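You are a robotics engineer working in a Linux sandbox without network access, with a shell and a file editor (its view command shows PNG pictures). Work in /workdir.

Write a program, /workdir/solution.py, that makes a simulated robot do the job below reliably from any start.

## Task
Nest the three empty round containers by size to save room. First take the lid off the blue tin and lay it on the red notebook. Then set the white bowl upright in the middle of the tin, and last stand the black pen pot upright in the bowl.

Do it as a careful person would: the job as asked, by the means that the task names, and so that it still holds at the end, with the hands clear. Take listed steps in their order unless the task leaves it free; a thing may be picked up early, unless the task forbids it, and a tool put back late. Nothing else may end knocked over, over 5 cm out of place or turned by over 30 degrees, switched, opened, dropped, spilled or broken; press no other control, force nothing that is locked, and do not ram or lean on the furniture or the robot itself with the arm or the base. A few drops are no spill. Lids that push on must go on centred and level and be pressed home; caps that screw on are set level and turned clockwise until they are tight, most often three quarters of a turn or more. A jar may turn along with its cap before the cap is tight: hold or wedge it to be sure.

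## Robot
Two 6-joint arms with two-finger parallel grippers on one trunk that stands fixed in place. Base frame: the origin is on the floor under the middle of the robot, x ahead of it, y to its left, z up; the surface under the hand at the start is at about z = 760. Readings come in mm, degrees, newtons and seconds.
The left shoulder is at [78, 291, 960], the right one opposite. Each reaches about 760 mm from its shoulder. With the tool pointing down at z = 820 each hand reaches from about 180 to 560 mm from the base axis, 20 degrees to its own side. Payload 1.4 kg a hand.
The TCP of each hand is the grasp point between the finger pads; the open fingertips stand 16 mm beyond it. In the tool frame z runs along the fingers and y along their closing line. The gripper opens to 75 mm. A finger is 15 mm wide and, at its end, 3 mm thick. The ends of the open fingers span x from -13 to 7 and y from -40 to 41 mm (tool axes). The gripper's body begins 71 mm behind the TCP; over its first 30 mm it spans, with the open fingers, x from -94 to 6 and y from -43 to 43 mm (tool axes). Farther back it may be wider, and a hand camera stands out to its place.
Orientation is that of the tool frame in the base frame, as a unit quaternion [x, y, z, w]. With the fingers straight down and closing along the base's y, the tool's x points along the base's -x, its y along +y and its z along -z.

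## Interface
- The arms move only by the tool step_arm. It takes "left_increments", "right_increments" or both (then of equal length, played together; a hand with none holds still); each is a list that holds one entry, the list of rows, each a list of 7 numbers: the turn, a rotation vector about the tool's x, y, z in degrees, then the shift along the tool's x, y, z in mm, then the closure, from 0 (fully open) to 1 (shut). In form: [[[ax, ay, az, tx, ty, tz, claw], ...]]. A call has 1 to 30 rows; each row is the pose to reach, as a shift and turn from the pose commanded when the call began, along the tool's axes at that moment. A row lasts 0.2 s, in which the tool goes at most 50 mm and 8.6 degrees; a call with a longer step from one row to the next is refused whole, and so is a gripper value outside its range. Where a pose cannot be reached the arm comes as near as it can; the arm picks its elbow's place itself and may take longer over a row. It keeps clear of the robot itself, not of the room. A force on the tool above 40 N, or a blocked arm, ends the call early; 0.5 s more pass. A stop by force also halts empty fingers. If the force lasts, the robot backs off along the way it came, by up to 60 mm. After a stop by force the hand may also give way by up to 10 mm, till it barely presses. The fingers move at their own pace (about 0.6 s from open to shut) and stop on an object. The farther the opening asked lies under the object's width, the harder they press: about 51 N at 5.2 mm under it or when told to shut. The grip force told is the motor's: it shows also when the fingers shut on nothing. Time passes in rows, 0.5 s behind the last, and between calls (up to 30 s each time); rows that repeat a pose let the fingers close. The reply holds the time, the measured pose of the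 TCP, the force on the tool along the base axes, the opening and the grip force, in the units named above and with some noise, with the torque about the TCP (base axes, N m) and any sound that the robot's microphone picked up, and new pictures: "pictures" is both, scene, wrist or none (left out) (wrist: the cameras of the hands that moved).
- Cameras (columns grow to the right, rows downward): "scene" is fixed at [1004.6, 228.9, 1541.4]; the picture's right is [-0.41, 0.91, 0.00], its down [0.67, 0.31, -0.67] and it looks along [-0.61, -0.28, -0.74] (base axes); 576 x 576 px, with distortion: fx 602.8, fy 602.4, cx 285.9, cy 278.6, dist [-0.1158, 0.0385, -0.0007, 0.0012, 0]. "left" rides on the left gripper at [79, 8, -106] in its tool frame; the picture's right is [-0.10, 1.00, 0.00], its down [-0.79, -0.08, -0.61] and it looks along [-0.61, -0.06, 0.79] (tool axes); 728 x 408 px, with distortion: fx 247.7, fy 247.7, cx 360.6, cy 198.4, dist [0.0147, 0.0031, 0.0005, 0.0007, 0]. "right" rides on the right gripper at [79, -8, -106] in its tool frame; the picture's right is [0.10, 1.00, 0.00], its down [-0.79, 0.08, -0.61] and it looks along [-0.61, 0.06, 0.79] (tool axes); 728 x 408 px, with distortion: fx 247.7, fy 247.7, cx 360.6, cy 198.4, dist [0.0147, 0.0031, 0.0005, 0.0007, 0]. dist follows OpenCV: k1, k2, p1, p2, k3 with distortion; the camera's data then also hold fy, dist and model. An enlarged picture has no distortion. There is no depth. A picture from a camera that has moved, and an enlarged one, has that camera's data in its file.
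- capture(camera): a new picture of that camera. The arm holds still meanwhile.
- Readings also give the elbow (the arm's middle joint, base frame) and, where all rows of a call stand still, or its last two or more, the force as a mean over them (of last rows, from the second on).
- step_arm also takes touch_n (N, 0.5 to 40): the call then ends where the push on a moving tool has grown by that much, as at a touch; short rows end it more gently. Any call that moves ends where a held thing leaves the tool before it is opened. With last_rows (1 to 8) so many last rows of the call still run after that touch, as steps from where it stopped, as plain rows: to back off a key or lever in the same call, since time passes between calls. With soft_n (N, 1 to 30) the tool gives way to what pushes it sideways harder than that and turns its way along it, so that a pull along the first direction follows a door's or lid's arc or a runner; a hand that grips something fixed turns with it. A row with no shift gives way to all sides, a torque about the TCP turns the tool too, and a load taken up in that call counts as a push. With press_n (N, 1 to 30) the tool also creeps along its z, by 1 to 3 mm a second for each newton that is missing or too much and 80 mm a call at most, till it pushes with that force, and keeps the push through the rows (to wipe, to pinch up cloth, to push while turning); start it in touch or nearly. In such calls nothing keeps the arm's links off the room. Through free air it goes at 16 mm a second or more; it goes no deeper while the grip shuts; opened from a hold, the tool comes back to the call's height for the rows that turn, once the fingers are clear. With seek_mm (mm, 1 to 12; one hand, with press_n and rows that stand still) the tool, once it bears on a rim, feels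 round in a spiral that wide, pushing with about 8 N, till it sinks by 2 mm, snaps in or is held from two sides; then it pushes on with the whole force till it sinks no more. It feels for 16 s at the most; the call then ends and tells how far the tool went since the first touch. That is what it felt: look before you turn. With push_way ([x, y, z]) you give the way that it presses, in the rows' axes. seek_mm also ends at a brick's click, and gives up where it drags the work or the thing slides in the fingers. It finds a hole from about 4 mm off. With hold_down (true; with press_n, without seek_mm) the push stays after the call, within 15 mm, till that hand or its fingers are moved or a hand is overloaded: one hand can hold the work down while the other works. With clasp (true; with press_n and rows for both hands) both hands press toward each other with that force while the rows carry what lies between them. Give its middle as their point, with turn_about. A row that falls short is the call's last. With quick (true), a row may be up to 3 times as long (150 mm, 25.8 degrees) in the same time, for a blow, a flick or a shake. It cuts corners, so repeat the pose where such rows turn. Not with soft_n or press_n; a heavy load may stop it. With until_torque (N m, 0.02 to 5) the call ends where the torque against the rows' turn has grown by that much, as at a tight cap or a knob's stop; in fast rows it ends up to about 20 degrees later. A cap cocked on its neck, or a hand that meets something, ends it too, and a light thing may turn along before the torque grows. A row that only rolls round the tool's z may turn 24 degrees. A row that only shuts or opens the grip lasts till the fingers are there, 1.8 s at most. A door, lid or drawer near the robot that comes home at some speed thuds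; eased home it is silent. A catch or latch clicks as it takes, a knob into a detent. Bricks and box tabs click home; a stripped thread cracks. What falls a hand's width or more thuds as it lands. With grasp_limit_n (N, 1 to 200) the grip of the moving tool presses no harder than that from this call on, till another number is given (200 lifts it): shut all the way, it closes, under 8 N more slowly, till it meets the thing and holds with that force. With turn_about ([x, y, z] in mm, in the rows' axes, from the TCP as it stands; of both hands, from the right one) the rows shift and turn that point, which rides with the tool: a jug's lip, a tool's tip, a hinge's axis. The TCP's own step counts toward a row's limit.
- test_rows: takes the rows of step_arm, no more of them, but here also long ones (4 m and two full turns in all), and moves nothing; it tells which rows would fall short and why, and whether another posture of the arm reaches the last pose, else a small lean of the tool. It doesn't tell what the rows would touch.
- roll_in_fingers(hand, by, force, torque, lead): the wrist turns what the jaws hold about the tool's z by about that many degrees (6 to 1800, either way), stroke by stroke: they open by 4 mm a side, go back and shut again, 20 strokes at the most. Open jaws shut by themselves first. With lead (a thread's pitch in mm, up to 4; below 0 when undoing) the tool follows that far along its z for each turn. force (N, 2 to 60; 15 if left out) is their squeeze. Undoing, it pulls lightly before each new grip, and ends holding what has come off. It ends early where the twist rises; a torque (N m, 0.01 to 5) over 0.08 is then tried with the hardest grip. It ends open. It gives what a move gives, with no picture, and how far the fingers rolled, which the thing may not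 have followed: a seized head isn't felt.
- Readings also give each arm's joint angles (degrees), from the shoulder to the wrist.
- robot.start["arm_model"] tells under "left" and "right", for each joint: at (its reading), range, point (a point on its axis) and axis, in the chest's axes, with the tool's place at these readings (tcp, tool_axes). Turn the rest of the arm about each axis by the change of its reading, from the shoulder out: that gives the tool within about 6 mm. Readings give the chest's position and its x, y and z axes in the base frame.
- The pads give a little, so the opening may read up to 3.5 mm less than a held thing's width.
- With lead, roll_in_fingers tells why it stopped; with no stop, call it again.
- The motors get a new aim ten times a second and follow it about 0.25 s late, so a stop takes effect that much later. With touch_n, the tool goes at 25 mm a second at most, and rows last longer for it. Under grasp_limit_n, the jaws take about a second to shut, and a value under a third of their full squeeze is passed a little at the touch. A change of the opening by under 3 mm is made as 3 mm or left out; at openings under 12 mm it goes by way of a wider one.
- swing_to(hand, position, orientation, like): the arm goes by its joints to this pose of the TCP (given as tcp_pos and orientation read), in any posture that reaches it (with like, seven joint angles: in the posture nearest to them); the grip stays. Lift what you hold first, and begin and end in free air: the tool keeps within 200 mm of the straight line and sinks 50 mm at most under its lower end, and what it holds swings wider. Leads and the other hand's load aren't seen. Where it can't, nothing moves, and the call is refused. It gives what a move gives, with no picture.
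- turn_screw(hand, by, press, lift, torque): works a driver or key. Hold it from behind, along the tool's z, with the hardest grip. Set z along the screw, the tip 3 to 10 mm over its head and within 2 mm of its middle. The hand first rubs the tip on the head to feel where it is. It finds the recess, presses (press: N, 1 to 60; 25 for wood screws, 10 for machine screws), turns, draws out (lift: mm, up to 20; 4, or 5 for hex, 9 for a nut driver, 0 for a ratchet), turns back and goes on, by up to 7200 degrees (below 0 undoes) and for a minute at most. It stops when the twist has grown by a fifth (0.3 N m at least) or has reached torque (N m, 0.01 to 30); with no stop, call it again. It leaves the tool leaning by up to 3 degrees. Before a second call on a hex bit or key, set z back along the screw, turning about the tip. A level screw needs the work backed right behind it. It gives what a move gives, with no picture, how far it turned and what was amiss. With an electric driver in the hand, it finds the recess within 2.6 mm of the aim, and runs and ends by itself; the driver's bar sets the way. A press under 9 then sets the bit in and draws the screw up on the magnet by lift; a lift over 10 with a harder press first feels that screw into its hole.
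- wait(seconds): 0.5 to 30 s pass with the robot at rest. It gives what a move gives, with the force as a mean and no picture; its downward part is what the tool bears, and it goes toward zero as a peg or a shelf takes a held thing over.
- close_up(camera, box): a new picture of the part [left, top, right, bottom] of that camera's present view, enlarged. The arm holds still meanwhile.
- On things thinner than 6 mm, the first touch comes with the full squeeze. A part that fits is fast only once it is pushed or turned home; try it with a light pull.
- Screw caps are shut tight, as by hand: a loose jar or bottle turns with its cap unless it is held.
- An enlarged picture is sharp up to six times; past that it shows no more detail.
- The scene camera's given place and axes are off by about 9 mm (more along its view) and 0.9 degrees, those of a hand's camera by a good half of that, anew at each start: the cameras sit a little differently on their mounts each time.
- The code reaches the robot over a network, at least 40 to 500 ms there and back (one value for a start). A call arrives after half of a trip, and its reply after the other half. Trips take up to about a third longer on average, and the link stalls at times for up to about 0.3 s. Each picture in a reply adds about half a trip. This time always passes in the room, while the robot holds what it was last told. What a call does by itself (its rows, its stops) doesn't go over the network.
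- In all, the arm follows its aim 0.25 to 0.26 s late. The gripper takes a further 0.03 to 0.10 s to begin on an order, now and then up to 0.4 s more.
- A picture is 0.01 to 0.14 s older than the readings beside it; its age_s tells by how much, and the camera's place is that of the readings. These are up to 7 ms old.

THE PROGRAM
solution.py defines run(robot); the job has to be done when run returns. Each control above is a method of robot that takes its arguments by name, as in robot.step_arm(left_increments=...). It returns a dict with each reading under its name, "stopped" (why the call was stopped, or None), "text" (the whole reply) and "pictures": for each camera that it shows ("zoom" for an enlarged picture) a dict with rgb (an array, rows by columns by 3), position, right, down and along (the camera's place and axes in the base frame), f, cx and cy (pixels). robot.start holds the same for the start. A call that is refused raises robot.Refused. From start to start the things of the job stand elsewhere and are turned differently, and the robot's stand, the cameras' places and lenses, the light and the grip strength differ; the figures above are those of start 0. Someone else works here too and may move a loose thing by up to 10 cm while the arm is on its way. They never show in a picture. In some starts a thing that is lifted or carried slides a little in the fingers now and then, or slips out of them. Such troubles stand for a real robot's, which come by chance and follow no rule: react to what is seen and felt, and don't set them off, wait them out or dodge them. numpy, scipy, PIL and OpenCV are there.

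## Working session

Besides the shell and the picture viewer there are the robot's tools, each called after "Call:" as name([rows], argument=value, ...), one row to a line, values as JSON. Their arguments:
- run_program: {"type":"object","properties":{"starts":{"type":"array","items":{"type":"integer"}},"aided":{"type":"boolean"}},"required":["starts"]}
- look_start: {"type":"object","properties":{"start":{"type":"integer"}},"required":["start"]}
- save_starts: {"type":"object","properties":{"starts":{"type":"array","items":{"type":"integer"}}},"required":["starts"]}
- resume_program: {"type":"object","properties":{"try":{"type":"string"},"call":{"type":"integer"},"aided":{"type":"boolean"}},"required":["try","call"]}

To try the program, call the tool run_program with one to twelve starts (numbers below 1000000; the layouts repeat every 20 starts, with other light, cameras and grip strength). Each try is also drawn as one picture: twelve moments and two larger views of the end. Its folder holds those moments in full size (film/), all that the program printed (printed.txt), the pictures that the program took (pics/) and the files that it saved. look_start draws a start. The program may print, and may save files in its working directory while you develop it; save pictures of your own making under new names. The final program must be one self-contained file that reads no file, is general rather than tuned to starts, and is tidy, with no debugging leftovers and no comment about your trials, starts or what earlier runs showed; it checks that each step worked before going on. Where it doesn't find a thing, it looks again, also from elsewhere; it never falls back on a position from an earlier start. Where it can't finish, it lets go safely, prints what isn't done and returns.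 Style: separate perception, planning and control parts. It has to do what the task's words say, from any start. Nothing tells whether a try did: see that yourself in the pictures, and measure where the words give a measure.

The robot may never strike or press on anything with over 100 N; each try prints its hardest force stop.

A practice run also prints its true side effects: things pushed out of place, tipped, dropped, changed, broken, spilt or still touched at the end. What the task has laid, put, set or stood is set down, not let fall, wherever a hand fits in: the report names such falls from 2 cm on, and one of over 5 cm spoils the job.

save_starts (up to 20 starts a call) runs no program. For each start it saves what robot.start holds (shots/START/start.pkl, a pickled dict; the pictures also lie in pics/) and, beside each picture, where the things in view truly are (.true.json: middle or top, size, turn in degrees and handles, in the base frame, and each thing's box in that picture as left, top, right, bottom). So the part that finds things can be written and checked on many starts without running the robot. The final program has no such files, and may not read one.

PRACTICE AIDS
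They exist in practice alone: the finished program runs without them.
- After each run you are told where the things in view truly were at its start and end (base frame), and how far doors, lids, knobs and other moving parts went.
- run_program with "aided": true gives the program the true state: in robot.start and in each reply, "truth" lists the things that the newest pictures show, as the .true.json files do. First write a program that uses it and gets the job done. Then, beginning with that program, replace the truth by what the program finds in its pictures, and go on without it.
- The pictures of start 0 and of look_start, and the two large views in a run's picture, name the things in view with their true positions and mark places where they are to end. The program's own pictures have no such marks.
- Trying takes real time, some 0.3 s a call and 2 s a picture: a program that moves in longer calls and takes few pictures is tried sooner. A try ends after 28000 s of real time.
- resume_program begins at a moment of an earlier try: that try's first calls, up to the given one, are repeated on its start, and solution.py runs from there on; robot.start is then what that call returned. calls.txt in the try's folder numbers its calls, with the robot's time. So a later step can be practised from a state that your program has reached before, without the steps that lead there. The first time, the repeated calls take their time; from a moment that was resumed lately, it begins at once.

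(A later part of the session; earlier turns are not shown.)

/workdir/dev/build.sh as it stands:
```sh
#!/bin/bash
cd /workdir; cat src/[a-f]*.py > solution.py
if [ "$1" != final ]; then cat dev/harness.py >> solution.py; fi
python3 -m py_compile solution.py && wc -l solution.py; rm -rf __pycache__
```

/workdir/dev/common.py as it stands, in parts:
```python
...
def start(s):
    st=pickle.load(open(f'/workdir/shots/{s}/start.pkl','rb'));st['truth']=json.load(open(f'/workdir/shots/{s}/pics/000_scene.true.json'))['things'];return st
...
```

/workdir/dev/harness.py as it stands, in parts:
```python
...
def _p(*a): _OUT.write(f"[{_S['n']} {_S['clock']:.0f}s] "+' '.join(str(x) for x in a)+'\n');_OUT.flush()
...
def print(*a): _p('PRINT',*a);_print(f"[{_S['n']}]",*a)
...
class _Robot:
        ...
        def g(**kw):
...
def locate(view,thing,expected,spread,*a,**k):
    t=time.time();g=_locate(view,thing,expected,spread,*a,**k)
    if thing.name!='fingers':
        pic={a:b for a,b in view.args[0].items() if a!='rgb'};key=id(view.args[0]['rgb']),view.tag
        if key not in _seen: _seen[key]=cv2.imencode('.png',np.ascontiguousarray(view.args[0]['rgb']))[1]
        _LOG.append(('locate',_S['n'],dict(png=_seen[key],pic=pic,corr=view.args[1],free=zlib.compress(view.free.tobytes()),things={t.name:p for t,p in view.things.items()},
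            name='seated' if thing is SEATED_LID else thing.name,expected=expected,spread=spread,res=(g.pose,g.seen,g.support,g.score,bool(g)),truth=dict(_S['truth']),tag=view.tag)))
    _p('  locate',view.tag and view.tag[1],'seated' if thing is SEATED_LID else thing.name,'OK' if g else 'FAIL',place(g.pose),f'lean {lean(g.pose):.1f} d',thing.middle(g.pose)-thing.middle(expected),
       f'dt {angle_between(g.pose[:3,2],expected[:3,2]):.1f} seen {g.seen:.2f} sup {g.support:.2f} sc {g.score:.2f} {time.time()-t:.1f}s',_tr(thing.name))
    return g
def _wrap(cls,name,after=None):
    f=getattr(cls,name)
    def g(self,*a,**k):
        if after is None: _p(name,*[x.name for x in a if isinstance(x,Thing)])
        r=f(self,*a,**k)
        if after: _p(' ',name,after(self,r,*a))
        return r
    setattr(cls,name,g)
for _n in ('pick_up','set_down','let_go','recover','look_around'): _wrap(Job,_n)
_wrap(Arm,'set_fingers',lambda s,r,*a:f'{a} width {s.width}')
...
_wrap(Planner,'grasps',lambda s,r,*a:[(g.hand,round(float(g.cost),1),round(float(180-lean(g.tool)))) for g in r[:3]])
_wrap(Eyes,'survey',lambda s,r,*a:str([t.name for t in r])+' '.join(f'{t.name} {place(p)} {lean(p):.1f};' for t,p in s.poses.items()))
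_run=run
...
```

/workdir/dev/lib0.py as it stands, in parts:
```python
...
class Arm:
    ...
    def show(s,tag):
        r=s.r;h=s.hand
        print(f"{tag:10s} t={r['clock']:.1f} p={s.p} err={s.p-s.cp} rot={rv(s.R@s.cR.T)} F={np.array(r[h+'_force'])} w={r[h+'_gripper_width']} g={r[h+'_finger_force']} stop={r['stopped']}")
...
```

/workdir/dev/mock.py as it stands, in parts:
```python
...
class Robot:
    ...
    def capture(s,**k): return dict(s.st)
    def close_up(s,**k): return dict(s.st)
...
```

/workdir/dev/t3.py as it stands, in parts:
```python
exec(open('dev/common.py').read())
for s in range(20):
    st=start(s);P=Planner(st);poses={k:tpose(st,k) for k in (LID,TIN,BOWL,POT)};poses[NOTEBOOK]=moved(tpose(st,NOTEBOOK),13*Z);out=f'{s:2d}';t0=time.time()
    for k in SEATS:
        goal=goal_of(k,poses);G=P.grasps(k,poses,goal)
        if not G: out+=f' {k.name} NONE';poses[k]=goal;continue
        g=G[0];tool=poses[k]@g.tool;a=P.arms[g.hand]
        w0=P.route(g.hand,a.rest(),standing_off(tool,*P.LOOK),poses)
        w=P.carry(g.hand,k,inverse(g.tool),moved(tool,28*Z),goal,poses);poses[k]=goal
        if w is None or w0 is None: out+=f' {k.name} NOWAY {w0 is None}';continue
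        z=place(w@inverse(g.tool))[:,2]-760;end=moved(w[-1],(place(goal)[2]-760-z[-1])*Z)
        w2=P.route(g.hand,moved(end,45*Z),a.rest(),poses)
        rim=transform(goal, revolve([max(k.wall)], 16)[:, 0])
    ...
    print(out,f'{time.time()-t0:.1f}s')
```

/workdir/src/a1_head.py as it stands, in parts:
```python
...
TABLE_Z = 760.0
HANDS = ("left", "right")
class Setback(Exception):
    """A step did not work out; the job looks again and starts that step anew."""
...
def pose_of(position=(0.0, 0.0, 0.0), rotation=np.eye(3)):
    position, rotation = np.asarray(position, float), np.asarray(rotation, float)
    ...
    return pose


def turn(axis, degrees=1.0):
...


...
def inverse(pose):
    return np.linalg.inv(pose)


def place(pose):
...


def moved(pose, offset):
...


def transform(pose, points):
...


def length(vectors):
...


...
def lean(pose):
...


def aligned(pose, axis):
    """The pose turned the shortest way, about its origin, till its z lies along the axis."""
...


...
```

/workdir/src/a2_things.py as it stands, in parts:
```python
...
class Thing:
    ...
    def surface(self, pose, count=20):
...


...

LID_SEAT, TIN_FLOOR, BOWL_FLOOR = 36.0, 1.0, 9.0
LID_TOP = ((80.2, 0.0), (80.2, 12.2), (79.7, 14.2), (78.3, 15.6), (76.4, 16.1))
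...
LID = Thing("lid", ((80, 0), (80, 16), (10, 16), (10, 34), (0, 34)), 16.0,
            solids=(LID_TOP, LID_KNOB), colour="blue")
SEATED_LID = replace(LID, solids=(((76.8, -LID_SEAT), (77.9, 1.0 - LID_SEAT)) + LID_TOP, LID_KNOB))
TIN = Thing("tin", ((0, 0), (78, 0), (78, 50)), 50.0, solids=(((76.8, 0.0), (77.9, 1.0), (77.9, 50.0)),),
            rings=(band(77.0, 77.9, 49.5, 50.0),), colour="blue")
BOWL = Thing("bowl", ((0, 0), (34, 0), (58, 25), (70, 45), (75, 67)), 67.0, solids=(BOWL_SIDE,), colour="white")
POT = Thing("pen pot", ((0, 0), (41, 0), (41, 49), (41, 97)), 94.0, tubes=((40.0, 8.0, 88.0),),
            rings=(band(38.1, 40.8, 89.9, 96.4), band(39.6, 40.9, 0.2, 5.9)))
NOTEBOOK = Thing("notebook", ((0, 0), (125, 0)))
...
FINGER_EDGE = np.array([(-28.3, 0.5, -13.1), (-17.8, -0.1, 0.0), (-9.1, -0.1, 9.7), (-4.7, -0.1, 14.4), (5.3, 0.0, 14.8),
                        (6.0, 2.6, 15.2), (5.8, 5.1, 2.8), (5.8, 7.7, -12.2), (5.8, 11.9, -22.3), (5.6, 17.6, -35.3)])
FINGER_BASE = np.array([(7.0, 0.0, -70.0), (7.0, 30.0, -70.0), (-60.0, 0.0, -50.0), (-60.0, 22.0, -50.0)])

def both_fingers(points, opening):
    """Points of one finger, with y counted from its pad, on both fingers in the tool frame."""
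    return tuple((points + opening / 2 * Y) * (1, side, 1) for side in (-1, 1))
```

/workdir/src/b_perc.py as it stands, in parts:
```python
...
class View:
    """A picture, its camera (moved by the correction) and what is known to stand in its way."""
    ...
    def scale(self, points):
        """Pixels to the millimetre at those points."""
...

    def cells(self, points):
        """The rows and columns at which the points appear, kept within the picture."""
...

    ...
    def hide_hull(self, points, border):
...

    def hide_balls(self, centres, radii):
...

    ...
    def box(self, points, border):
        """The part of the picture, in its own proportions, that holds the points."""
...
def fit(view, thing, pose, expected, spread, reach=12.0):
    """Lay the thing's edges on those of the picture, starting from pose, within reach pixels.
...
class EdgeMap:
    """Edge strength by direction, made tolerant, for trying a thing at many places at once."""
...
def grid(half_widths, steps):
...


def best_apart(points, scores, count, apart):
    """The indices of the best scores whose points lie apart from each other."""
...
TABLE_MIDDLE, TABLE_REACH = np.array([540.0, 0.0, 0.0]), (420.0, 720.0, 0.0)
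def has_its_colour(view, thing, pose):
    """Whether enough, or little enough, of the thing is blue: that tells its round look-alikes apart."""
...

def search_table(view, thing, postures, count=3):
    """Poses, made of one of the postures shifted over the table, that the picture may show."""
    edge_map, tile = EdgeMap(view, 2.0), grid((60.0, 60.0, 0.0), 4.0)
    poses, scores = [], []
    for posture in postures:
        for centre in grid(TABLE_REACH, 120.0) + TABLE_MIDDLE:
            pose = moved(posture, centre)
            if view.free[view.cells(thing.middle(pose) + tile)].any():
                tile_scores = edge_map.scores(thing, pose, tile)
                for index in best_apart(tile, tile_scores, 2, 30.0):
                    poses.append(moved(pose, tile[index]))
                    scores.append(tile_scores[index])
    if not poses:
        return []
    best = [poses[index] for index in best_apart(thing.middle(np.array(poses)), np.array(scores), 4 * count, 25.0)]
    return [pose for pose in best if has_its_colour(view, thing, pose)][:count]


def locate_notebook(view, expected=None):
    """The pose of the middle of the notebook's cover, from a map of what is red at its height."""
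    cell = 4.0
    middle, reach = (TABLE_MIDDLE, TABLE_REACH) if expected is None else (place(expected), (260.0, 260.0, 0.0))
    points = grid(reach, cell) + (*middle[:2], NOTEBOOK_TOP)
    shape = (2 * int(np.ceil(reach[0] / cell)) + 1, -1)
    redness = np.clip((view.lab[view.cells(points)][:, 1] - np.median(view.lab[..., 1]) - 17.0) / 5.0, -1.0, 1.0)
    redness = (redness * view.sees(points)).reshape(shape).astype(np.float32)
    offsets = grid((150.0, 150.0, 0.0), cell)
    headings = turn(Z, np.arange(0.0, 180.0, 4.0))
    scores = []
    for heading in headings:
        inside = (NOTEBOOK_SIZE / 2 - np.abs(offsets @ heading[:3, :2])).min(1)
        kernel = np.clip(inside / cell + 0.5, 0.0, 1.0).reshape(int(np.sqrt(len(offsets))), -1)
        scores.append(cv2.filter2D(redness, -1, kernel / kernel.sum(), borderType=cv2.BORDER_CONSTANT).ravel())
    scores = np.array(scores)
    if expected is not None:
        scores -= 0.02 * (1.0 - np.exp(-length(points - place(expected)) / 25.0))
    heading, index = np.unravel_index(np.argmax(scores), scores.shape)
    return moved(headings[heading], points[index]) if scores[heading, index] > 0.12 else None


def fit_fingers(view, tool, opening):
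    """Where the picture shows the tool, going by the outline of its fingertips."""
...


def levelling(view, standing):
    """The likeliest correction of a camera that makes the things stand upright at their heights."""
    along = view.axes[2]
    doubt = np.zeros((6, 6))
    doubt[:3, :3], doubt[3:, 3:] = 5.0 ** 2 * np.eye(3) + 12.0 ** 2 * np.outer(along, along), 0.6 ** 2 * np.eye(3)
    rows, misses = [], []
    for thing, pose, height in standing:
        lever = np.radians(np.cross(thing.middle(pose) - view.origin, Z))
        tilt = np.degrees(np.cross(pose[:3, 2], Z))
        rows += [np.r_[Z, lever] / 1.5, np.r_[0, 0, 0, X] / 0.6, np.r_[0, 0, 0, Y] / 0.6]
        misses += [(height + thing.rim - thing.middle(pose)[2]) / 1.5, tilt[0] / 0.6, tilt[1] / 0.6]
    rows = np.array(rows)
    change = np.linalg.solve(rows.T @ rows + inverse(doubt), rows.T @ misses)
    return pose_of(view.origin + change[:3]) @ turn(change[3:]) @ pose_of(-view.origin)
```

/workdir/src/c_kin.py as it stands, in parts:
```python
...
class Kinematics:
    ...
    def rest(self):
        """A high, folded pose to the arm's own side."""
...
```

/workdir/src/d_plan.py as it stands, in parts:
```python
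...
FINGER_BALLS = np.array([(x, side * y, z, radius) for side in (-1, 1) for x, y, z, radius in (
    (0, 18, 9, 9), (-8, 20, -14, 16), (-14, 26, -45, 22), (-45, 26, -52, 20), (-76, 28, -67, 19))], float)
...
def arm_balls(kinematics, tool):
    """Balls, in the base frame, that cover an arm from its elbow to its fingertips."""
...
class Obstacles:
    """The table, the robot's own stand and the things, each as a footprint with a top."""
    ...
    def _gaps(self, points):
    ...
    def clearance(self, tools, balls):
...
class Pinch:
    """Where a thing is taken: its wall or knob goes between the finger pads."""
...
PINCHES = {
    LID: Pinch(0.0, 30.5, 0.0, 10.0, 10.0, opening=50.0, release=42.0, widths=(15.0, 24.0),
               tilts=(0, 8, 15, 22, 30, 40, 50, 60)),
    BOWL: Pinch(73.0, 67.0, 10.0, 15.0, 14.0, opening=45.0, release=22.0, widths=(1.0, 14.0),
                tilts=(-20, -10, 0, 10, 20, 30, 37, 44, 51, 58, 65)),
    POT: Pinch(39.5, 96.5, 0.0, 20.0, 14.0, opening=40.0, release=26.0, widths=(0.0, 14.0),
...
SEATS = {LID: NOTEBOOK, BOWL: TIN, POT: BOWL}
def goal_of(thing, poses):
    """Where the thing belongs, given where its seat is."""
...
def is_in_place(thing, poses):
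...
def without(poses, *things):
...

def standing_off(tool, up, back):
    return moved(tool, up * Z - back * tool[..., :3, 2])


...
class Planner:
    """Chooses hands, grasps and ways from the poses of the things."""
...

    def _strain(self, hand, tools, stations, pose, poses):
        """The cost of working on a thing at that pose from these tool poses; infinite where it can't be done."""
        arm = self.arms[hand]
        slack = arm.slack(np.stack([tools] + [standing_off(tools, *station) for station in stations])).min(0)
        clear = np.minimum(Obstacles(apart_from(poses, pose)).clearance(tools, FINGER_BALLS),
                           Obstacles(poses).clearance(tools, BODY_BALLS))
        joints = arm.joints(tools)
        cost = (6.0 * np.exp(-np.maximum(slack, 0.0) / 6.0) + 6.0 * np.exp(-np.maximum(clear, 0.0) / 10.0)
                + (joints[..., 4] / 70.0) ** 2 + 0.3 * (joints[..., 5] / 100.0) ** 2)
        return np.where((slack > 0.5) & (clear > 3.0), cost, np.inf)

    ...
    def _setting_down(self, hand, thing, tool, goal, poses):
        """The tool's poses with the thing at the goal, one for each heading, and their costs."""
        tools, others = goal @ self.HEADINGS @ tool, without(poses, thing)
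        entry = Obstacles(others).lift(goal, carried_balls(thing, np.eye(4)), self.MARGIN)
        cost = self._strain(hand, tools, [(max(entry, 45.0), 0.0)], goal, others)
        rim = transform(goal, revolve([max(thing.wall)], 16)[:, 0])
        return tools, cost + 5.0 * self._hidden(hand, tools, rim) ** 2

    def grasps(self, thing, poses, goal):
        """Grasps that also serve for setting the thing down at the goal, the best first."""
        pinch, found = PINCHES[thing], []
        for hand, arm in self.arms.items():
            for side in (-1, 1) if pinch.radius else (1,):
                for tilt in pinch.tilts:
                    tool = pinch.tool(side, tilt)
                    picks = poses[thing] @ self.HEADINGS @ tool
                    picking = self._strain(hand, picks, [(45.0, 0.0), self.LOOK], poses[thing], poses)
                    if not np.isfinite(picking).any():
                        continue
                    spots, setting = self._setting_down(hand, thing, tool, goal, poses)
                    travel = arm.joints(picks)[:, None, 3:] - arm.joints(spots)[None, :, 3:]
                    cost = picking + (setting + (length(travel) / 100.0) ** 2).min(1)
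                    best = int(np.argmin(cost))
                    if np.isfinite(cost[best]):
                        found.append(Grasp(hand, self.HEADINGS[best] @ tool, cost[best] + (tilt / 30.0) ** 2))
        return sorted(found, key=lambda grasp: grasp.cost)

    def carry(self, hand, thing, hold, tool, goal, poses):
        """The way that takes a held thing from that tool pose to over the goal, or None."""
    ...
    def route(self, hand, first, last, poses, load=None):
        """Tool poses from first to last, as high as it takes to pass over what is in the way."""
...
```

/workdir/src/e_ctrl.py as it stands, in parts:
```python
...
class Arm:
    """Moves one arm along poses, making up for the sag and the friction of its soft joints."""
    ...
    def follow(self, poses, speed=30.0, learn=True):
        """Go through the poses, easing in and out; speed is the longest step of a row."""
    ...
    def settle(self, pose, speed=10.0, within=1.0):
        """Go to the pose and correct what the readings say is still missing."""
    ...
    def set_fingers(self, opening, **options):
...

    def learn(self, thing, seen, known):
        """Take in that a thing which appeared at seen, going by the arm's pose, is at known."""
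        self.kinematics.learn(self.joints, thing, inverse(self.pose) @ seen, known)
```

View /workdir/runs/006_start1/film.png

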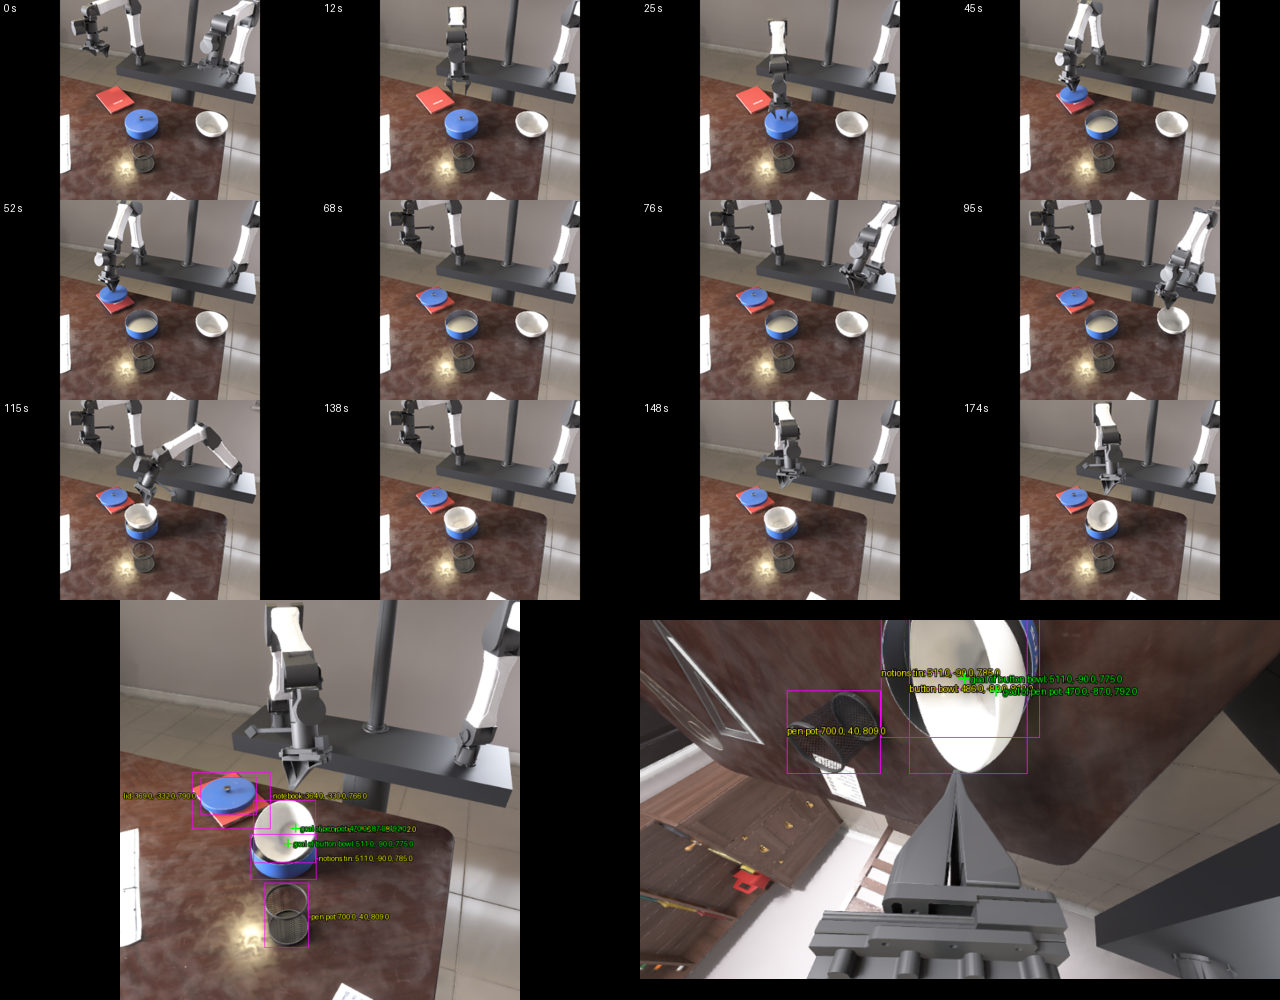

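```bash
cd /workdir; python3 - <<'E'
s=open('src/a2_things.py').read()
s=s.replace("LID_SEAT, TIN_FLOOR, BOWL_FLOOR = 36.0, 1.0, 9.0","LID_SEAT, TIN_FLOOR, BOWL_FLOOR = 36.0, 8.0, 9.0")
open('src/a2_things.py','w').write(s)

s=open('src/b_perc.py').read()
a=s.index('def search_table');b=s.index('def locate_notebook')
s=s[:a]+'''def tumbled(thing):
    """Postures from upright to lying, with the lowest point at the height of the table."""
    tilts = [np.eye(4)] + [turn(Z, heading) @ turn(X, tilt) for tilt in np.arange(15.0, 91.0, 15.0)
                           for heading in np.linspace(0, 360, int(20 * np.sin(np.radians(tilt))) + 2, endpoint=False)]
    return [moved(pose, (*-thing.middle(pose)[:2], TABLE_Z - thing.surface(pose)[:, 2].min())) for pose in tilts]


def search_table(view, thing, postures, middle=TABLE_MIDDLE, reach=TABLE_REACH, count=3):
    """Poses that the picture may show: the postures, shifted over that part of the table."""
    edge_map = EdgeMap(view, max(2.0, 3.0 * view.scale(middle + TABLE_Z * Z)))
    tile, poses, scores = grid((60.0, 60.0, 0.0), 4.0), [], []
    for posture in postures:
        for centre in grid(reach, 120.0) + middle:
            pose = moved(posture, centre)
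            if view.free[view.cells(thing.middle(pose) + tile)].any():
                tile_scores = edge_map.scores(thing, pose, tile)
                for index in best_apart(tile, tile_scores, 2, 30.0):
                    poses.append(moved(pose, tile[index]))
                    scores.append(tile_scores[index])
    poses = np.reshape(poses, (-1, 4, 4))
    best = best_apart(np.c_[thing.middle(poses), 80.0 * poses[:, :3, 2]], np.array(scores), 4 * count, 25.0)
    return [pose for pose in poses[best] if has_its_colour(view, thing, pose)][:count]


'''+s[b:]
open('src/b_perc.py','w').write(s)

s=open('src/d_plan.py').read()
s=s.replace("BOWL: Pinch(73.0, 67.0, 10.0, 15.0, 14.0,","BOWL: Pinch(73.0, 67.0, 16.0, 18.0, 17.0,")
s=s.replace('''        joints = arm.joints(tools)
        cost = (6.0''','''        touches = Obstacles(without(poses, thing)).clearance(tools, FINGER_BALLS) < 0.0
        joints = arm.joints(tools)
        cost = (6.0''')
s=s.replace("(slack > 0.5) & (clear > 3.0), cost","(slack > 0.5) & (clear > 3.0) & ~touches, cost")
s=s.replace("def _strain(self, hand, tools, stations, pose, poses):","def _strain(self, hand, tools, stations, thing, pose, poses):")
s=s.replace("[(max(entry, 45.0), 0.0)], goal, others)","[(max(entry, 45.0), 0.0)], thing, goal, others)")
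s=s.replace("self.LOOK], poses[thing], poses)","self.LOOK], thing, poses[thing], poses)")
s=s.replace('''def standing_off(''','''def spare_spots(thing, poses, ground):
    """Free places on the table, among the points known to be on it, the nearest first."""
    hull = cv2.convexHull(np.float32(ground)[:, :2].copy())
    points = grid(TABLE_REACH, 25.0) + TABLE_MIDDLE + TABLE_Z * Z
    points = points[[cv2.pointPolygonTest(hull, (float(x), float(y)), True) > -15.0 for x, y, _ in points]]
    beside = np.array([(0.0, 0.0, 0.0, 0.0)])
    gaps = Obstacles(without(poses, thing)).gaps(transform(pose_of(points), beside[:, :3]))[:, 0, :-1].min(1)
    points = points[gaps > max(thing.wall)[0] + 25.0]
    return pose_of(points[np.argsort(length(points - place(poses[thing])))])


def standing_off(''')
s=s.replace('''    beside = np.array([(0.0, 0.0, 0.0, 0.0)])
    gaps = Obstacles(without(poses, thing)).gaps(transform(pose_of(points), beside[:, :3]))[:, 0, :-1].min(1)
''','''    gaps = Obstacles(without(poses, thing)).gaps(points)[:, :-1].min(1)
''')
s=s.replace("_gaps(","gaps(")
s=s.replace('''    def gaps(self, points):
''','''    def gaps(self, points):
        """The level distances from the points to each footprint; the table's comes last."""
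''')
open('src/d_plan.py','w').write(s)

s=open('src/e_ctrl.py').read()
s=s[:s.index('    def learn(')]+'''    def learn(self, thing, relative, known):
        """Take in that a thing, seen so relative to the tool, has the known pose."""
        self.kinematics.learn(self.joints, thing, relative, known)
'''
open('src/e_ctrl.py','w').write(s)
E
cat > src/f_job.py <<'E'


class Eyes:
    """Takes the pictures and keeps track of where the things are."""

    STANDING, LOOSE, UNSURE = (8.0, 1.5, 0.5), (9.0, 9.0, 4.0), (14.0, 14.0, 3.5)
    PALM = np.array([(x, y, z) for x in (7.0, -94.0) for y in (-50.0, 50.0) for z in (-65.0, -100.0)])

    def __init__(self, robot, arms):
        self.robot, self.arms = robot, arms
        self.poses, self.mounts = {}, {}
        self.correction, self.levelled = np.eye(4), False
        for arm in arms.values():
            self._calibrate(arm, robot.start["pictures"][arm.hand])

    def _calibrate(self, arm, picture):
        """Learn from the fingertips how the hand's camera sits on its mount."""
        sighting = fit_fingers(View(picture), arm.reading, arm.width)
        if sighting.support > 0.8:
            self.mounts[arm.hand] = inverse(arm.reading) @ sighting.pose

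    def wrist(self, arm):
        picture = self.robot.capture(camera=arm.hand)["pictures"][arm.hand]
        if arm.hand not in self.mounts and arm.width > 35.0:
            self._calibrate(arm, picture)
        view = View(picture, arm.pose @ inverse(arm.reading @ self.mounts.get(arm.hand, np.eye(4))))
        for part in (*both_fingers(np.vstack([FINGER_EDGE, FINGER_BASE]), arm.width), self.PALM):
            view.hide_hull(transform(arm.pose, part), 7)
        view.things = self.poses
        return view

    def _scene_camera(self):
        return View(self.robot.start["pictures"]["scene"], self.correction)

    def scene(self, around=None, border=30.0):
        """The scene camera's view, enlarged around the points if there are any."""
        if around is None:
            picture = self.robot.capture(camera="scene")["pictures"]["scene"]
        else:
            picture = self.robot.close_up(camera="scene", box=self._scene_camera().box(around, border))["pictures"]["zoom"]
        view = View(picture, self.correction)
        for arm in self.arms.values():
            view.hide_balls(*arm_balls(arm.kinematics, arm.pose))
        view.things = self.poses
        return view

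    def looks(self, thing):
        """The shape to look for: while the lid is on the tin, the two show one outline."""
        seated = (thing is LID and LID in self.poses and TIN in self.poses
                  and length(place(self.poses[LID]) - place(self.poses[TIN]) - LID_SEAT * Z) < 4.0)
        return SEATED_LID if seated else thing

    def _note(self, shape, pose, view, leeway=1.0):
        """Keep the pose; what is all but upright on the table is taken to be exactly so."""
        floor = standing_height(shape)
        if self.levelled and abs(place(pose)[2] - floor) < 4.0 * leeway and lean(pose) < 2.0 * leeway:
            sight = shape.middle(pose) - view.origin
            pose = pose_of(view.origin + sight * (floor + shape.rim - view.origin[2]) / sight[2] - shape.rim * Z)
        if shape is SEATED_LID:
            self.poses[TIN] = pose @ pose_of(-LID_SEAT * Z)
        self.poses[LID if shape is SEATED_LID else shape] = pose

    def _level(self):
        """Correct the scene camera's pose by the things that stand on the table."""
        shapes = {self.looks(thing): pose for thing, pose in without(self.poses, TIN, NOTEBOOK).items()}
        self.correction, self.levelled = levelling(self._scene_camera(), shapes), True
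        for shape, pose in shapes.items():
            self._note(shape, self.correction @ pose, self._scene_camera())

    def confirm(self, shape, guess, spread, view=None, leeway=1.0):
        """Whether the view, or else an enlarged one of the scene, shows the shape near the guess."""
        view = view or self.scene(shape.surface(guess))
        sighting = locate(view, shape, guess, spread)
        found = bool(sighting) and has_its_colour(view, shape, sighting.pose)
        if found:
            self._note(shape, sighting.pose, view, leeway)
        return found

    def find_notebook(self, view):
        pose = locate_notebook(view, self.poses.get(NOTEBOOK))
        if pose is not None:
            self.poses[NOTEBOOK] = pose
        return pose is not None

    def find_standing(self, thing, view, in_that_view=False):
        """Whether the thing stands anywhere on the table that the view shows."""
        shapes = [SEATED_LID, LID] if thing is LID and (TIN not in self.poses or self.looks(LID) is SEATED_LID) else [thing]
        return any(self.confirm(shape, guess, self.UNSURE, view, 7.0) if in_that_view else self.confirm(shape, guess, self.UNSURE)
                   for shape in shapes for guess in search_table(view, shape, [pose_of(standing_height(shape) * Z)]))

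    def find_tumbled(self, thing):
        """Whether the thing lies or leans in any way near where it was last."""
        middle = thing.middle(self.poses[thing]) * (1.0, 1.0, 0.0)
        view = self.scene(np.array([middle + (TABLE_Z + 45.0) * Z]), 190.0)
        postures = [moved(posture, 15.0 * Z) for posture in tumbled(thing)]
        guesses = search_table(view, thing, postures, middle, (0.0, 0.0, 0.0), 8)
        sightings = [fit(view, thing, guess, guess, (20.0, 20.0, 10.0), 20.0) for guess in guesses]
        best = max(sightings, key=lambda sighting: sighting.merit, default=None)
        return best is not None and self.confirm(thing, best.pose, self.LOOSE)

    def survey(self, things):
        """Look for the things, first where they were; returns those that the scene camera doesn't show."""
        missing = []
        for thing in things:
            known = thing in self.poses
            if thing is TIN and LID in things and LID not in missing and self.looks(LID) is SEATED_LID:
                continue
            if thing is NOTEBOOK:
                if not self.levelled and LID in self.poses:
                    self._level()
                found = self.find_notebook(self.scene())
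            else:
                found = (known and self.confirm(self.looks(thing), self.poses[thing], self.LOOSE)
                         or known and thing is not TIN and self.find_tumbled(thing)
                         or self.find_standing(thing, self.scene()))
            missing += [] if found else [thing]
        return missing


@dataclass
class Load:
    """A thing in a hand; hold is its pose in the tool frame."""
    thing: Thing
    arm: Arm
    hold: np.ndarray
    tries: int = 0

    @property
    def pose(self):
        return self.arm.pose @ self.hold

    def is_gripped(self):
        low, high = PINCHES[self.thing].widths
        return low <= self.arm.width <= high

    def upright_at(self, position):
        """The tool's pose that has the thing upright at that position."""
        return pose_of(position, aligned(self.pose, Z)[:3, :3]) @ inverse(self.hold)


class Job:
    """Puts each thing in its place in turn, looking before and after every move that matters."""

    ROUNDS = 18
    THINGS = (LID, TIN, BOWL, POT, NOTEBOOK)

    def __init__(self, robot):
        self.planner = Planner(robot.start)
        self.arms = {hand: Arm(robot, self.planner.arms[hand]) for hand in HANDS}
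        self.eyes = Eyes(robot, self.arms)
        self.poses, self.ground = self.eyes.poses, []
        self.load = None

    def run(self):
        for _ in range(self.ROUNDS):
            try:
                if self.advance():
                    print("Done: the lid lies on the notebook, the bowl stands in the tin and the pen pot in the bowl.")
                    return
            except Setback as setback:
                print(f"Setback: {setback}.")
        self.give_up()

    def advance(self):
        """Do the next step, or go on with the one that was cut short; tells whether all is done."""
        if self.load is not None:
            self.load.tries += 1
            self.watch_load()
            self.rise(self.load.arm)
            if self.load.tries > 2 or self.eyes.survey([thing for thing in self.THINGS if thing is not self.load.thing]):
                self.put_aside()
        if self.load is None:
            self.clear_hands()
            self.look_around()
            undone = [thing for thing in SEATS if not is_in_place(thing, self.poses)]
            if not undone:
                return True
            self.pick_up(undone[0], goal_of(undone[0], self.poses))
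        self.set_down(goal_of(self.load.thing, self.poses), SEATS[self.load.thing])
        return False

    def give_up(self):
        for action in (self.put_aside, self.clear_hands):
            try:
                action()
            except Setback as setback:
                print(f"Setback: {setback}.")
        for thing, seat in SEATS.items():
            if thing not in self.poses or seat not in self.poses or not is_in_place(thing, self.poses):
                print(f"Not done: the {thing.name} is not in its place at the {seat.name}.")

    def rise(self, arm):
        if place(arm.pose)[2] < TABLE_Z + 170.0:
            arm.follow(moved(arm.pose, 40.0 * Z), 10.0)

    def travel(self, arm, tool):
        way = self.planner.route(arm.hand, arm.pose, tool, self.poses)
        if way is None:
            raise Setback(f"the {arm.hand} arm finds no way")
        arm.follow(way, 40.0)

    def clear_hands(self):
        for arm in self.arms.values():
            if arm.opening == 0.0:
                arm.set_fingers(35.0)
            if length(place(arm.kinematics.rest()) - place(arm.pose)) > 30.0:
                self.rise(arm)
                self.travel(arm, arm.kinematics.rest())

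    def look_around(self):
        """Find every thing, with the hands' cameras where the scene camera fails."""
        missing = self.eyes.survey(self.THINGS)
        for arm in self.arms.values():
            for outlook in arm.kinematics.outlooks():
                if missing:
                    self.travel(arm, outlook)
                    view = self.eyes.wrist(arm)
                    missing = [thing for thing in missing if not (self.eyes.find_notebook(view) if thing is NOTEBOOK
                                                                  else self.eyes.find_standing(thing, view, True))]
            self.clear_hands()
        if missing:
            raise Setback(f"the {missing[0].name} is not to be seen")
        self.ground += [place(pose) for pose in self.poses.values()]

    def sight(self, arm, thing, spread, within):
        """Find the thing in the hand's camera, and learn from that where the hand truly is."""
        shape, known = self.eyes.looks(thing), self.poses[thing]
        sighting = locate(self.eyes.wrist(arm), shape, known, spread)
        if not sighting or length(shape.middle(sighting.pose) - shape.middle(known)) > within:
            raise Setback(f"the {thing.name} is not where it was")
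        arm.learn(shape, inverse(arm.pose) @ sighting.pose, known)

    def pick_up(self, thing, goal):
        pinch, pose = PINCHES[thing], self.poses[thing]
        grasps = self.planner.grasps(thing, self.poses, goal)
        if not grasps:
            raise Setback(f"no hand can take the {thing.name} to its place")
        arm, tool = self.arms[grasps[0].hand], pose @ grasps[0].tool
        arm.opening = pinch.opening
        self.travel(arm, standing_off(tool, *Planner.LOOK))
        self.sight(arm, thing, Eyes.UNSURE, 45.0)
        arm.settle(standing_off(tool, *Planner.NEAR), 20.0, 2.5)
        self.sight(arm, thing, (4.0, 4.0, 1.5), 12.0)
        arm.settle(tool, 8.0, 2.0)
        self.sight(arm, thing, (3.0, 3.0, 1.2), 9.0)
        arm.settle(tool, 5.0, 1.5)
        arm.set_fingers(0.0)
        load = Load(thing, arm, inverse(arm.pose) @ pose)
        if not load.is_gripped():
            raise Setback(f"the fingers missed the {thing.name}")
        self.load = load
        arm.settle(moved(arm.pose, 25.0 * Z), 8.0, 5.0)
        self.watch_load()

    def watch_load(self, seat=None):
        """Measure how the thing sits in the hand and where it is, and where its seat is."""
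        load, arm, thing = self.load, self.load.arm, self.load.thing
        self.poses[thing] = load.pose
        if not load.is_gripped():
            self.load = None
            raise Setback(f"the {thing.name} is no longer in the hand")
        tool, wrist = arm.pose, self.eyes.wrist(arm)
        close = locate(wrist, thing, load.pose, (4.0, 4.0, 5.0))
        if close:
            load.hold = inverse(tool) @ close.pose
        around = [thing.surface(load.pose)] + ([seat.surface(self.poses[seat])] if seat in (TIN, BOWL) else [])
        scene = self.eyes.scene(np.vstack(around))
        far = locate(scene, thing, load.pose, (7.0, 7.0, 3.0))
        if far:
            arm.learn(thing, load.hold, far.pose)
        elif not close:
            raise Setback(f"the {thing.name} is not to be seen in the hand")
        self.poses[thing] = load.pose
        if seat is None:
            return
        if not (self.eyes.find_notebook(self.eyes.scene()) if seat is NOTEBOOK
                else self.eyes.confirm(seat, self.poses[seat], Eyes.STANDING, scene)):
            raise Setback(f"the {seat.name} is not where it was")

    def set_down(self, goal, seat=None):
        """Carry the load to the goal, which follows its seat, and lower it in stages."""
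        load, arm, thing = self.load, self.load.arm, self.load.thing
        way = self.planner.carry(arm.hand, thing, load.hold, arm.pose, goal, self.poses)
        if way is None:
            raise Setback(f"the {thing.name} can't be carried to its place")
        arm.follow(way, 25.0)
        for height in (25.0, 8.0, -1.5):
            self.watch_load(seat)
            before, goal = goal, goal if seat is None else goal_of(thing, self.poses)
            if length(place(goal) - place(before)) > 20.0:
                raise Setback(f"the {seat.name} has moved")
            over = load.upright_at((*place(goal)[:2], place(load.pose)[2]))
            if length(place(over) - place(arm.pose)) > 3.0:
                arm.settle(over, 8.0, 2.0)
            if height > 0:
                arm.settle(load.upright_at(place(goal) + height * Z), 10.0, 1.5)
            else:
                arm.follow(load.upright_at(place(goal) + height * Z), 3.0, learn=False)
        self.watch_load()
        if length(place(load.pose) - place(goal)) > (20.0 if thing is LID or seat is None else 8.0):
            raise Setback(f"the {thing.name} did not come to its place")
        self.load = None
        arm.set_fingers(PINCHES[thing].release)

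    def put_aside(self):
        """Set the load down on the nearest free part of the table that the hand can reach."""
        load = self.load
        if load is not None:
            for spot in spare_spots(load.thing, self.poses, self.ground):
                if self.planner.carry(load.arm.hand, load.thing, load.hold, load.arm.pose, spot, self.poses) is not None:
                    return self.set_down(spot)
            raise Setback(f"there is no place for the {load.thing.name}")


def run(robot):
    Job(robot).run()
E
python3 - <<'E'
s=open('/workdir/src/b_perc.py').read()
s=s.replace('''    for thing, pose, height in standing:
''','''    for thing, pose in standing.items():
''').replace("(height + thing.rim","(standing_height(thing) + thing.rim").replace("stand upright at their heights","stand upright on the table")
open('/workdir/src/b_perc.py','w').write(s)
s=open('/workdir/src/a2_things.py').read()
s=s.replace('''def both_fingers''','''def standing_height(shape):
    return TABLE_Z + (LID_SEAT if shape is SEATED_LID else 0.0)


def both_fingers''')
open('/workdir/src/a2_things.py','w').write(s)
s=open('/workdir/src/c_kin.py').read()
s=s.replace('''
    def learn(''','''
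    def outlooks(self):
        """High poses from which the hand's camera sees much of the table."""
        return self.pose([(np.sign(self.base[1]) * yaw, 32.0, 62.0, 80.0, 0.0, 0.0) for yaw in (5.0, -25.0)])

    def learn(''')
open('/workdir/src/c_kin.py','w').write(s)
s=open('/workdir/dev/harness.py').read()
s=s.replace("('pick_up','set_down','let_go','recover','look_around')","('pick_up','set_down','put_aside','look_around','give_up')")
s=s.replace("    if thing.name!='fingers':\n","    if thing.name=='fingers':\n        _p('  fingers',f'{g.support:.2f}',place(inverse(expected)@g.pose));return g\n    if 1:\n")
s=s.replace("_wrap(Eyes,'survey'","_wrap(Eyes,'find_tumbled',lambda s,r,*a:f'{a[0].name} {r}')\n_wrap(Eyes,'survey'")
open('/workdir/dev/harness.py','w').write(s)
E
dev/build.sh; python3 dev/t3.py | cut -c1-130 | head -8; python3 - <<'E'
exec(open('/workdir/dev/common.py').read())
P=Planner(start(0))
for o in P.arms['left'].outlooks(): print(place(o),o[:3,2])
print(len(tumbled(POT)))
E
```

```text
1373 solution.py
 0 | l c 1.0 t22 sl37/51 z 78/ 38 hid0.1 | l c 0.5 t19 sl45/49 z 76/ 75 hid0.1 | r c 6.0 t64 sl20/54 z101/100 hid0.1 0.4s
 1 | r c 1.0 t22 sl50/38 z 78/ 38 hid0.1 | l c 0.6 t19 sl40/42 z 76/ 75 hid0.1 | l c 4.8 t60 sl24/72 z101/100 hid0.2 0.5s
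 2 | r c 1.5 t22 sl47/34 z 78/ 38 hid0.2 | l c 2.9 t46 sl24/73 z 76/ 75 hid0.1 | r c 4.1 t55 sl29/56 z101/100 hid0.2 0.4s
 3 | r c 1.0 t15 sl50/30 z 78/ 38 hid0.1 | l c 0.5 t19 sl51/53 z 76/ 75 hid0.1 | r c 2.1 t40 sl35/44 z101/100 hid0.1 0.5s
 4 | r c 1.0 t22 sl51/44 z 78/ 38 hid0.2 | l c 0.9 t25 sl33/62 z 76/ 75 hid0.1 | r c 2.2 t40 sl31/69 z101/100 hid0.1 0.4s
 5 | r c 1.1 t15 sl49/30 z 78/ 38 hid0.2 | l c 0.4 t19 sl55/48 z 76/ 75 hid0.1 | r c 2.2 t40 sl34/46 z101/100 hid0.2 0.5s
 6 | r c 1.6 t22 sl46/28 z 76/ 38 hid0.2 | l c 0.5 t19 sl45/49 z 76/ 75 hid0.1 | r c 4.0 t55 sl26/52 z101/100 hid0.1 0.4s
 7 | r c 1.1 t15 sl43/35 z 78/ 38 hid0.2 | l c 2.7 t46 sl26/71 z 76/ 75 hid0.1 | r c 3.2 t50 sl33/49 z101/100 hid0.2 0.4s
[448.4 333.9 983. ] [ 0.1  0.  -1. ]
[413.3 135.1 983. ] [ 0.1 -0.  -1. ]
97
```

```bash
cd /workdir && wc -l src/*.py dev/harness.py && cat src/a1_head.py src/a2_things.py
```

```text
   97 src/a1_head.py
   63 src/a2_things.py
  397 src/b_perc.py
   85 src/c_kin.py
  233 src/d_plan.py
  109 src/e_ctrl.py
  316 src/f_job.py
   73 dev/harness.py
 1373 total
"""Nest the containers: lid onto the notebook, bowl into the tin, pen pot into the bowl.

Lengths are in mm, angles in degrees, poses are 4 x 4 matrices in the base frame.
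A round thing's frame has its origin in the middle of its underside and z along its axis.
"""
from dataclasses import dataclass, field, replace

import cv2
import numpy as np
from scipy import ndimage
from scipy.spatial.transform import Rotation

TABLE_Z = 760.0
HANDS = ("left", "right")


class Setback(Exception):
    """A step did not work out; the job looks again and starts that step anew."""


# ======================================================================================
# Geometry
# ======================================================================================

X, Y, Z = np.eye(3)


def pose_of(position=(0.0, 0.0, 0.0), rotation=np.eye(3)):
    position, rotation = np.asarray(position, float), np.asarray(rotation, float)
    pose = np.zeros(np.broadcast_shapes(position.shape[:-1], rotation.shape[:-2]) + (4, 4))
    pose[..., :3, :3], pose[..., :3, 3], pose[..., 3, 3] = rotation, position, 1.0
    return pose


def turn(axis, degrees=1.0):
    vectors = np.multiply.outer(np.asarray(degrees, float), axis)
    matrices = Rotation.from_rotvec(vectors.reshape(-1, 3), degrees=True).as_matrix()
    return pose_of(rotation=matrices.reshape(vectors.shape[:-1] + (3, 3)))


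def turn_vector(pose):
    return Rotation.from_matrix(pose[..., :3, :3]).as_rotvec(degrees=True)


def inverse(pose):
    return np.linalg.inv(pose)


def place(pose):
    return pose[..., :3, 3]


def moved(pose, offset):
    return pose_of(offset) @ pose


def transform(pose, points):
    return points @ np.swapaxes(pose[..., :3, :3], -1, -2) + place(pose)[..., None, :]


def length(vectors):
    return np.linalg.norm(vectors, axis=-1)


def unit(vectors):
    return vectors / np.maximum(length(vectors), 1e-9)[..., None]


def angle_between(first, second):
    return np.degrees(np.arctan2(length(np.cross(first, second)), np.sum(first * second, -1)))


def lean(pose):
    return angle_between(pose[..., :3, 2], Z)


def aligned(pose, axis):
    """The pose turned the shortest way, about its origin, till its z lies along the axis."""
    swing = turn(unit(np.cross(pose[:3, 2], axis)), angle_between(pose[:3, 2], axis))
    return pose_of(place(pose), swing[:3, :3] @ pose[:3, :3])


def blend(first, last, shares):
    """Poses on the straight way between two poses."""
    shares = np.asarray(shares, float)
    rotations = first @ turn(turn_vector(inverse(first) @ last), shares)
    positions = place(first) + np.multiply.outer(shares, place(last) - place(first))
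    return pose_of(positions, rotations[..., :3, :3])


def revolve(profile, count):
    """Points on the surface that a list of (radius, height) sweeps about z."""
    profile = np.asarray(profile, float)
    angles = np.linspace(0.0, 2 * np.pi, count, endpoint=False)[:, None]
    return np.stack(np.broadcast_arrays(profile[:, 0] * np.cos(angles),
                                        profile[:, 0] * np.sin(angles), profile[:, 1]), -1)



# ======================================================================================
# The things
# ======================================================================================

@dataclass(frozen=True, eq=False)
class Thing:
    """A thing's shape. Profiles and sections are lists of (radius, height) about its z.

    wall is its shell and rim the height of its widest part. A camera sees edges around its
    solids, along both sides of its rings, at the flanks of its tubes and along its lines.
    """
    name: str
    wall: tuple = ()
    rim: float = 0.0
    solids: tuple = ()
    rings: tuple = ()
    tubes: tuple = ()
    lines: tuple = ()
    colour: str = "grey"

    def middle(self, pose):
        """The middle of the rim when the thing has that pose."""
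        return place(pose) + self.rim * pose[..., :3, 2]

    def surface(self, pose, count=20):
        return transform(pose, revolve(self.wall, count).reshape(-1, 3))


def band(inner, outer, low, high):
    return (inner, low), (outer, low), (outer, high), (inner, high)


LID_SEAT, TIN_FLOOR, BOWL_FLOOR = 36.0, 8.0, 9.0
LID_TOP = ((80.2, 0.0), (80.2, 12.2), (79.7, 14.2), (78.3, 15.6), (76.4, 16.1))
LID_KNOB = ((6.0, 25.9), (8.8, 28.0), (9.5, 30.5), (8.8, 33.0), (7.0, 34.0))
BOWL_SIDE = ((34.0, 0.0), (51.0, 16.0), (55.0, 20.5), (58.4, 25.0), (62.1, 30.0), (65.3, 35.0), (67.9, 40.0),
             (70.1, 45.0), (71.8, 50.0), (73.1, 55.0), (74.2, 60.5), (75.0, 66.3), (74.7, 66.7))

LID = Thing("lid", ((80, 0), (80, 16), (10, 16), (10, 34), (0, 34)), 16.0,
            solids=(LID_TOP, LID_KNOB), colour="blue")
SEATED_LID = replace(LID, solids=(((76.8, -LID_SEAT), (77.9, 1.0 - LID_SEAT)) + LID_TOP, LID_KNOB))
TIN = Thing("tin", ((0, 0), (78, 0), (78, 50)), 50.0, solids=(((76.8, 0.0), (77.9, 1.0), (77.9, 50.0)),),
            rings=(band(77.0, 77.9, 49.5, 50.0),), colour="blue")
BOWL = Thing("bowl", ((0, 0), (34, 0), (58, 25), (70, 45), (75, 67)), 67.0, solids=(BOWL_SIDE,), colour="white")
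POT = Thing("pen pot", ((0, 0), (41, 0), (41, 49), (41, 97)), 94.0, tubes=((40.0, 8.0, 88.0),),
            rings=(band(38.1, 40.8, 89.9, 96.4), band(39.6, 40.9, 0.2, 5.9)))
NOTEBOOK = Thing("notebook", ((0, 0), (125, 0)))
NOTEBOOK_SIZE, NOTEBOOK_TOP = np.array([150.0, 210.0]), TABLE_Z + 13.0

FINGER_EDGE = np.array([(-28.3, 0.5, -13.1), (-17.8, -0.1, 0.0), (-9.1, -0.1, 9.7), (-4.7, -0.1, 14.4), (5.3, 0.0, 14.8),
                        (6.0, 2.6, 15.2), (5.8, 5.1, 2.8), (5.8, 7.7, -12.2), (5.8, 11.9, -22.3), (5.6, 17.6, -35.3)])
FINGER_BASE = np.array([(7.0, 0.0, -70.0), (7.0, 30.0, -70.0), (-60.0, 0.0, -50.0), (-60.0, 22.0, -50.0)])


def standing_height(shape):
    return TABLE_Z + (LID_SEAT if shape is SEATED_LID else 0.0)


def both_fingers(points, opening):
    """Points of one finger, with y counted from its pad, on both fingers in the tool frame."""
    return tuple((points + opening / 2 * Y) * (1, side, 1) for side in (-1, 1))
```

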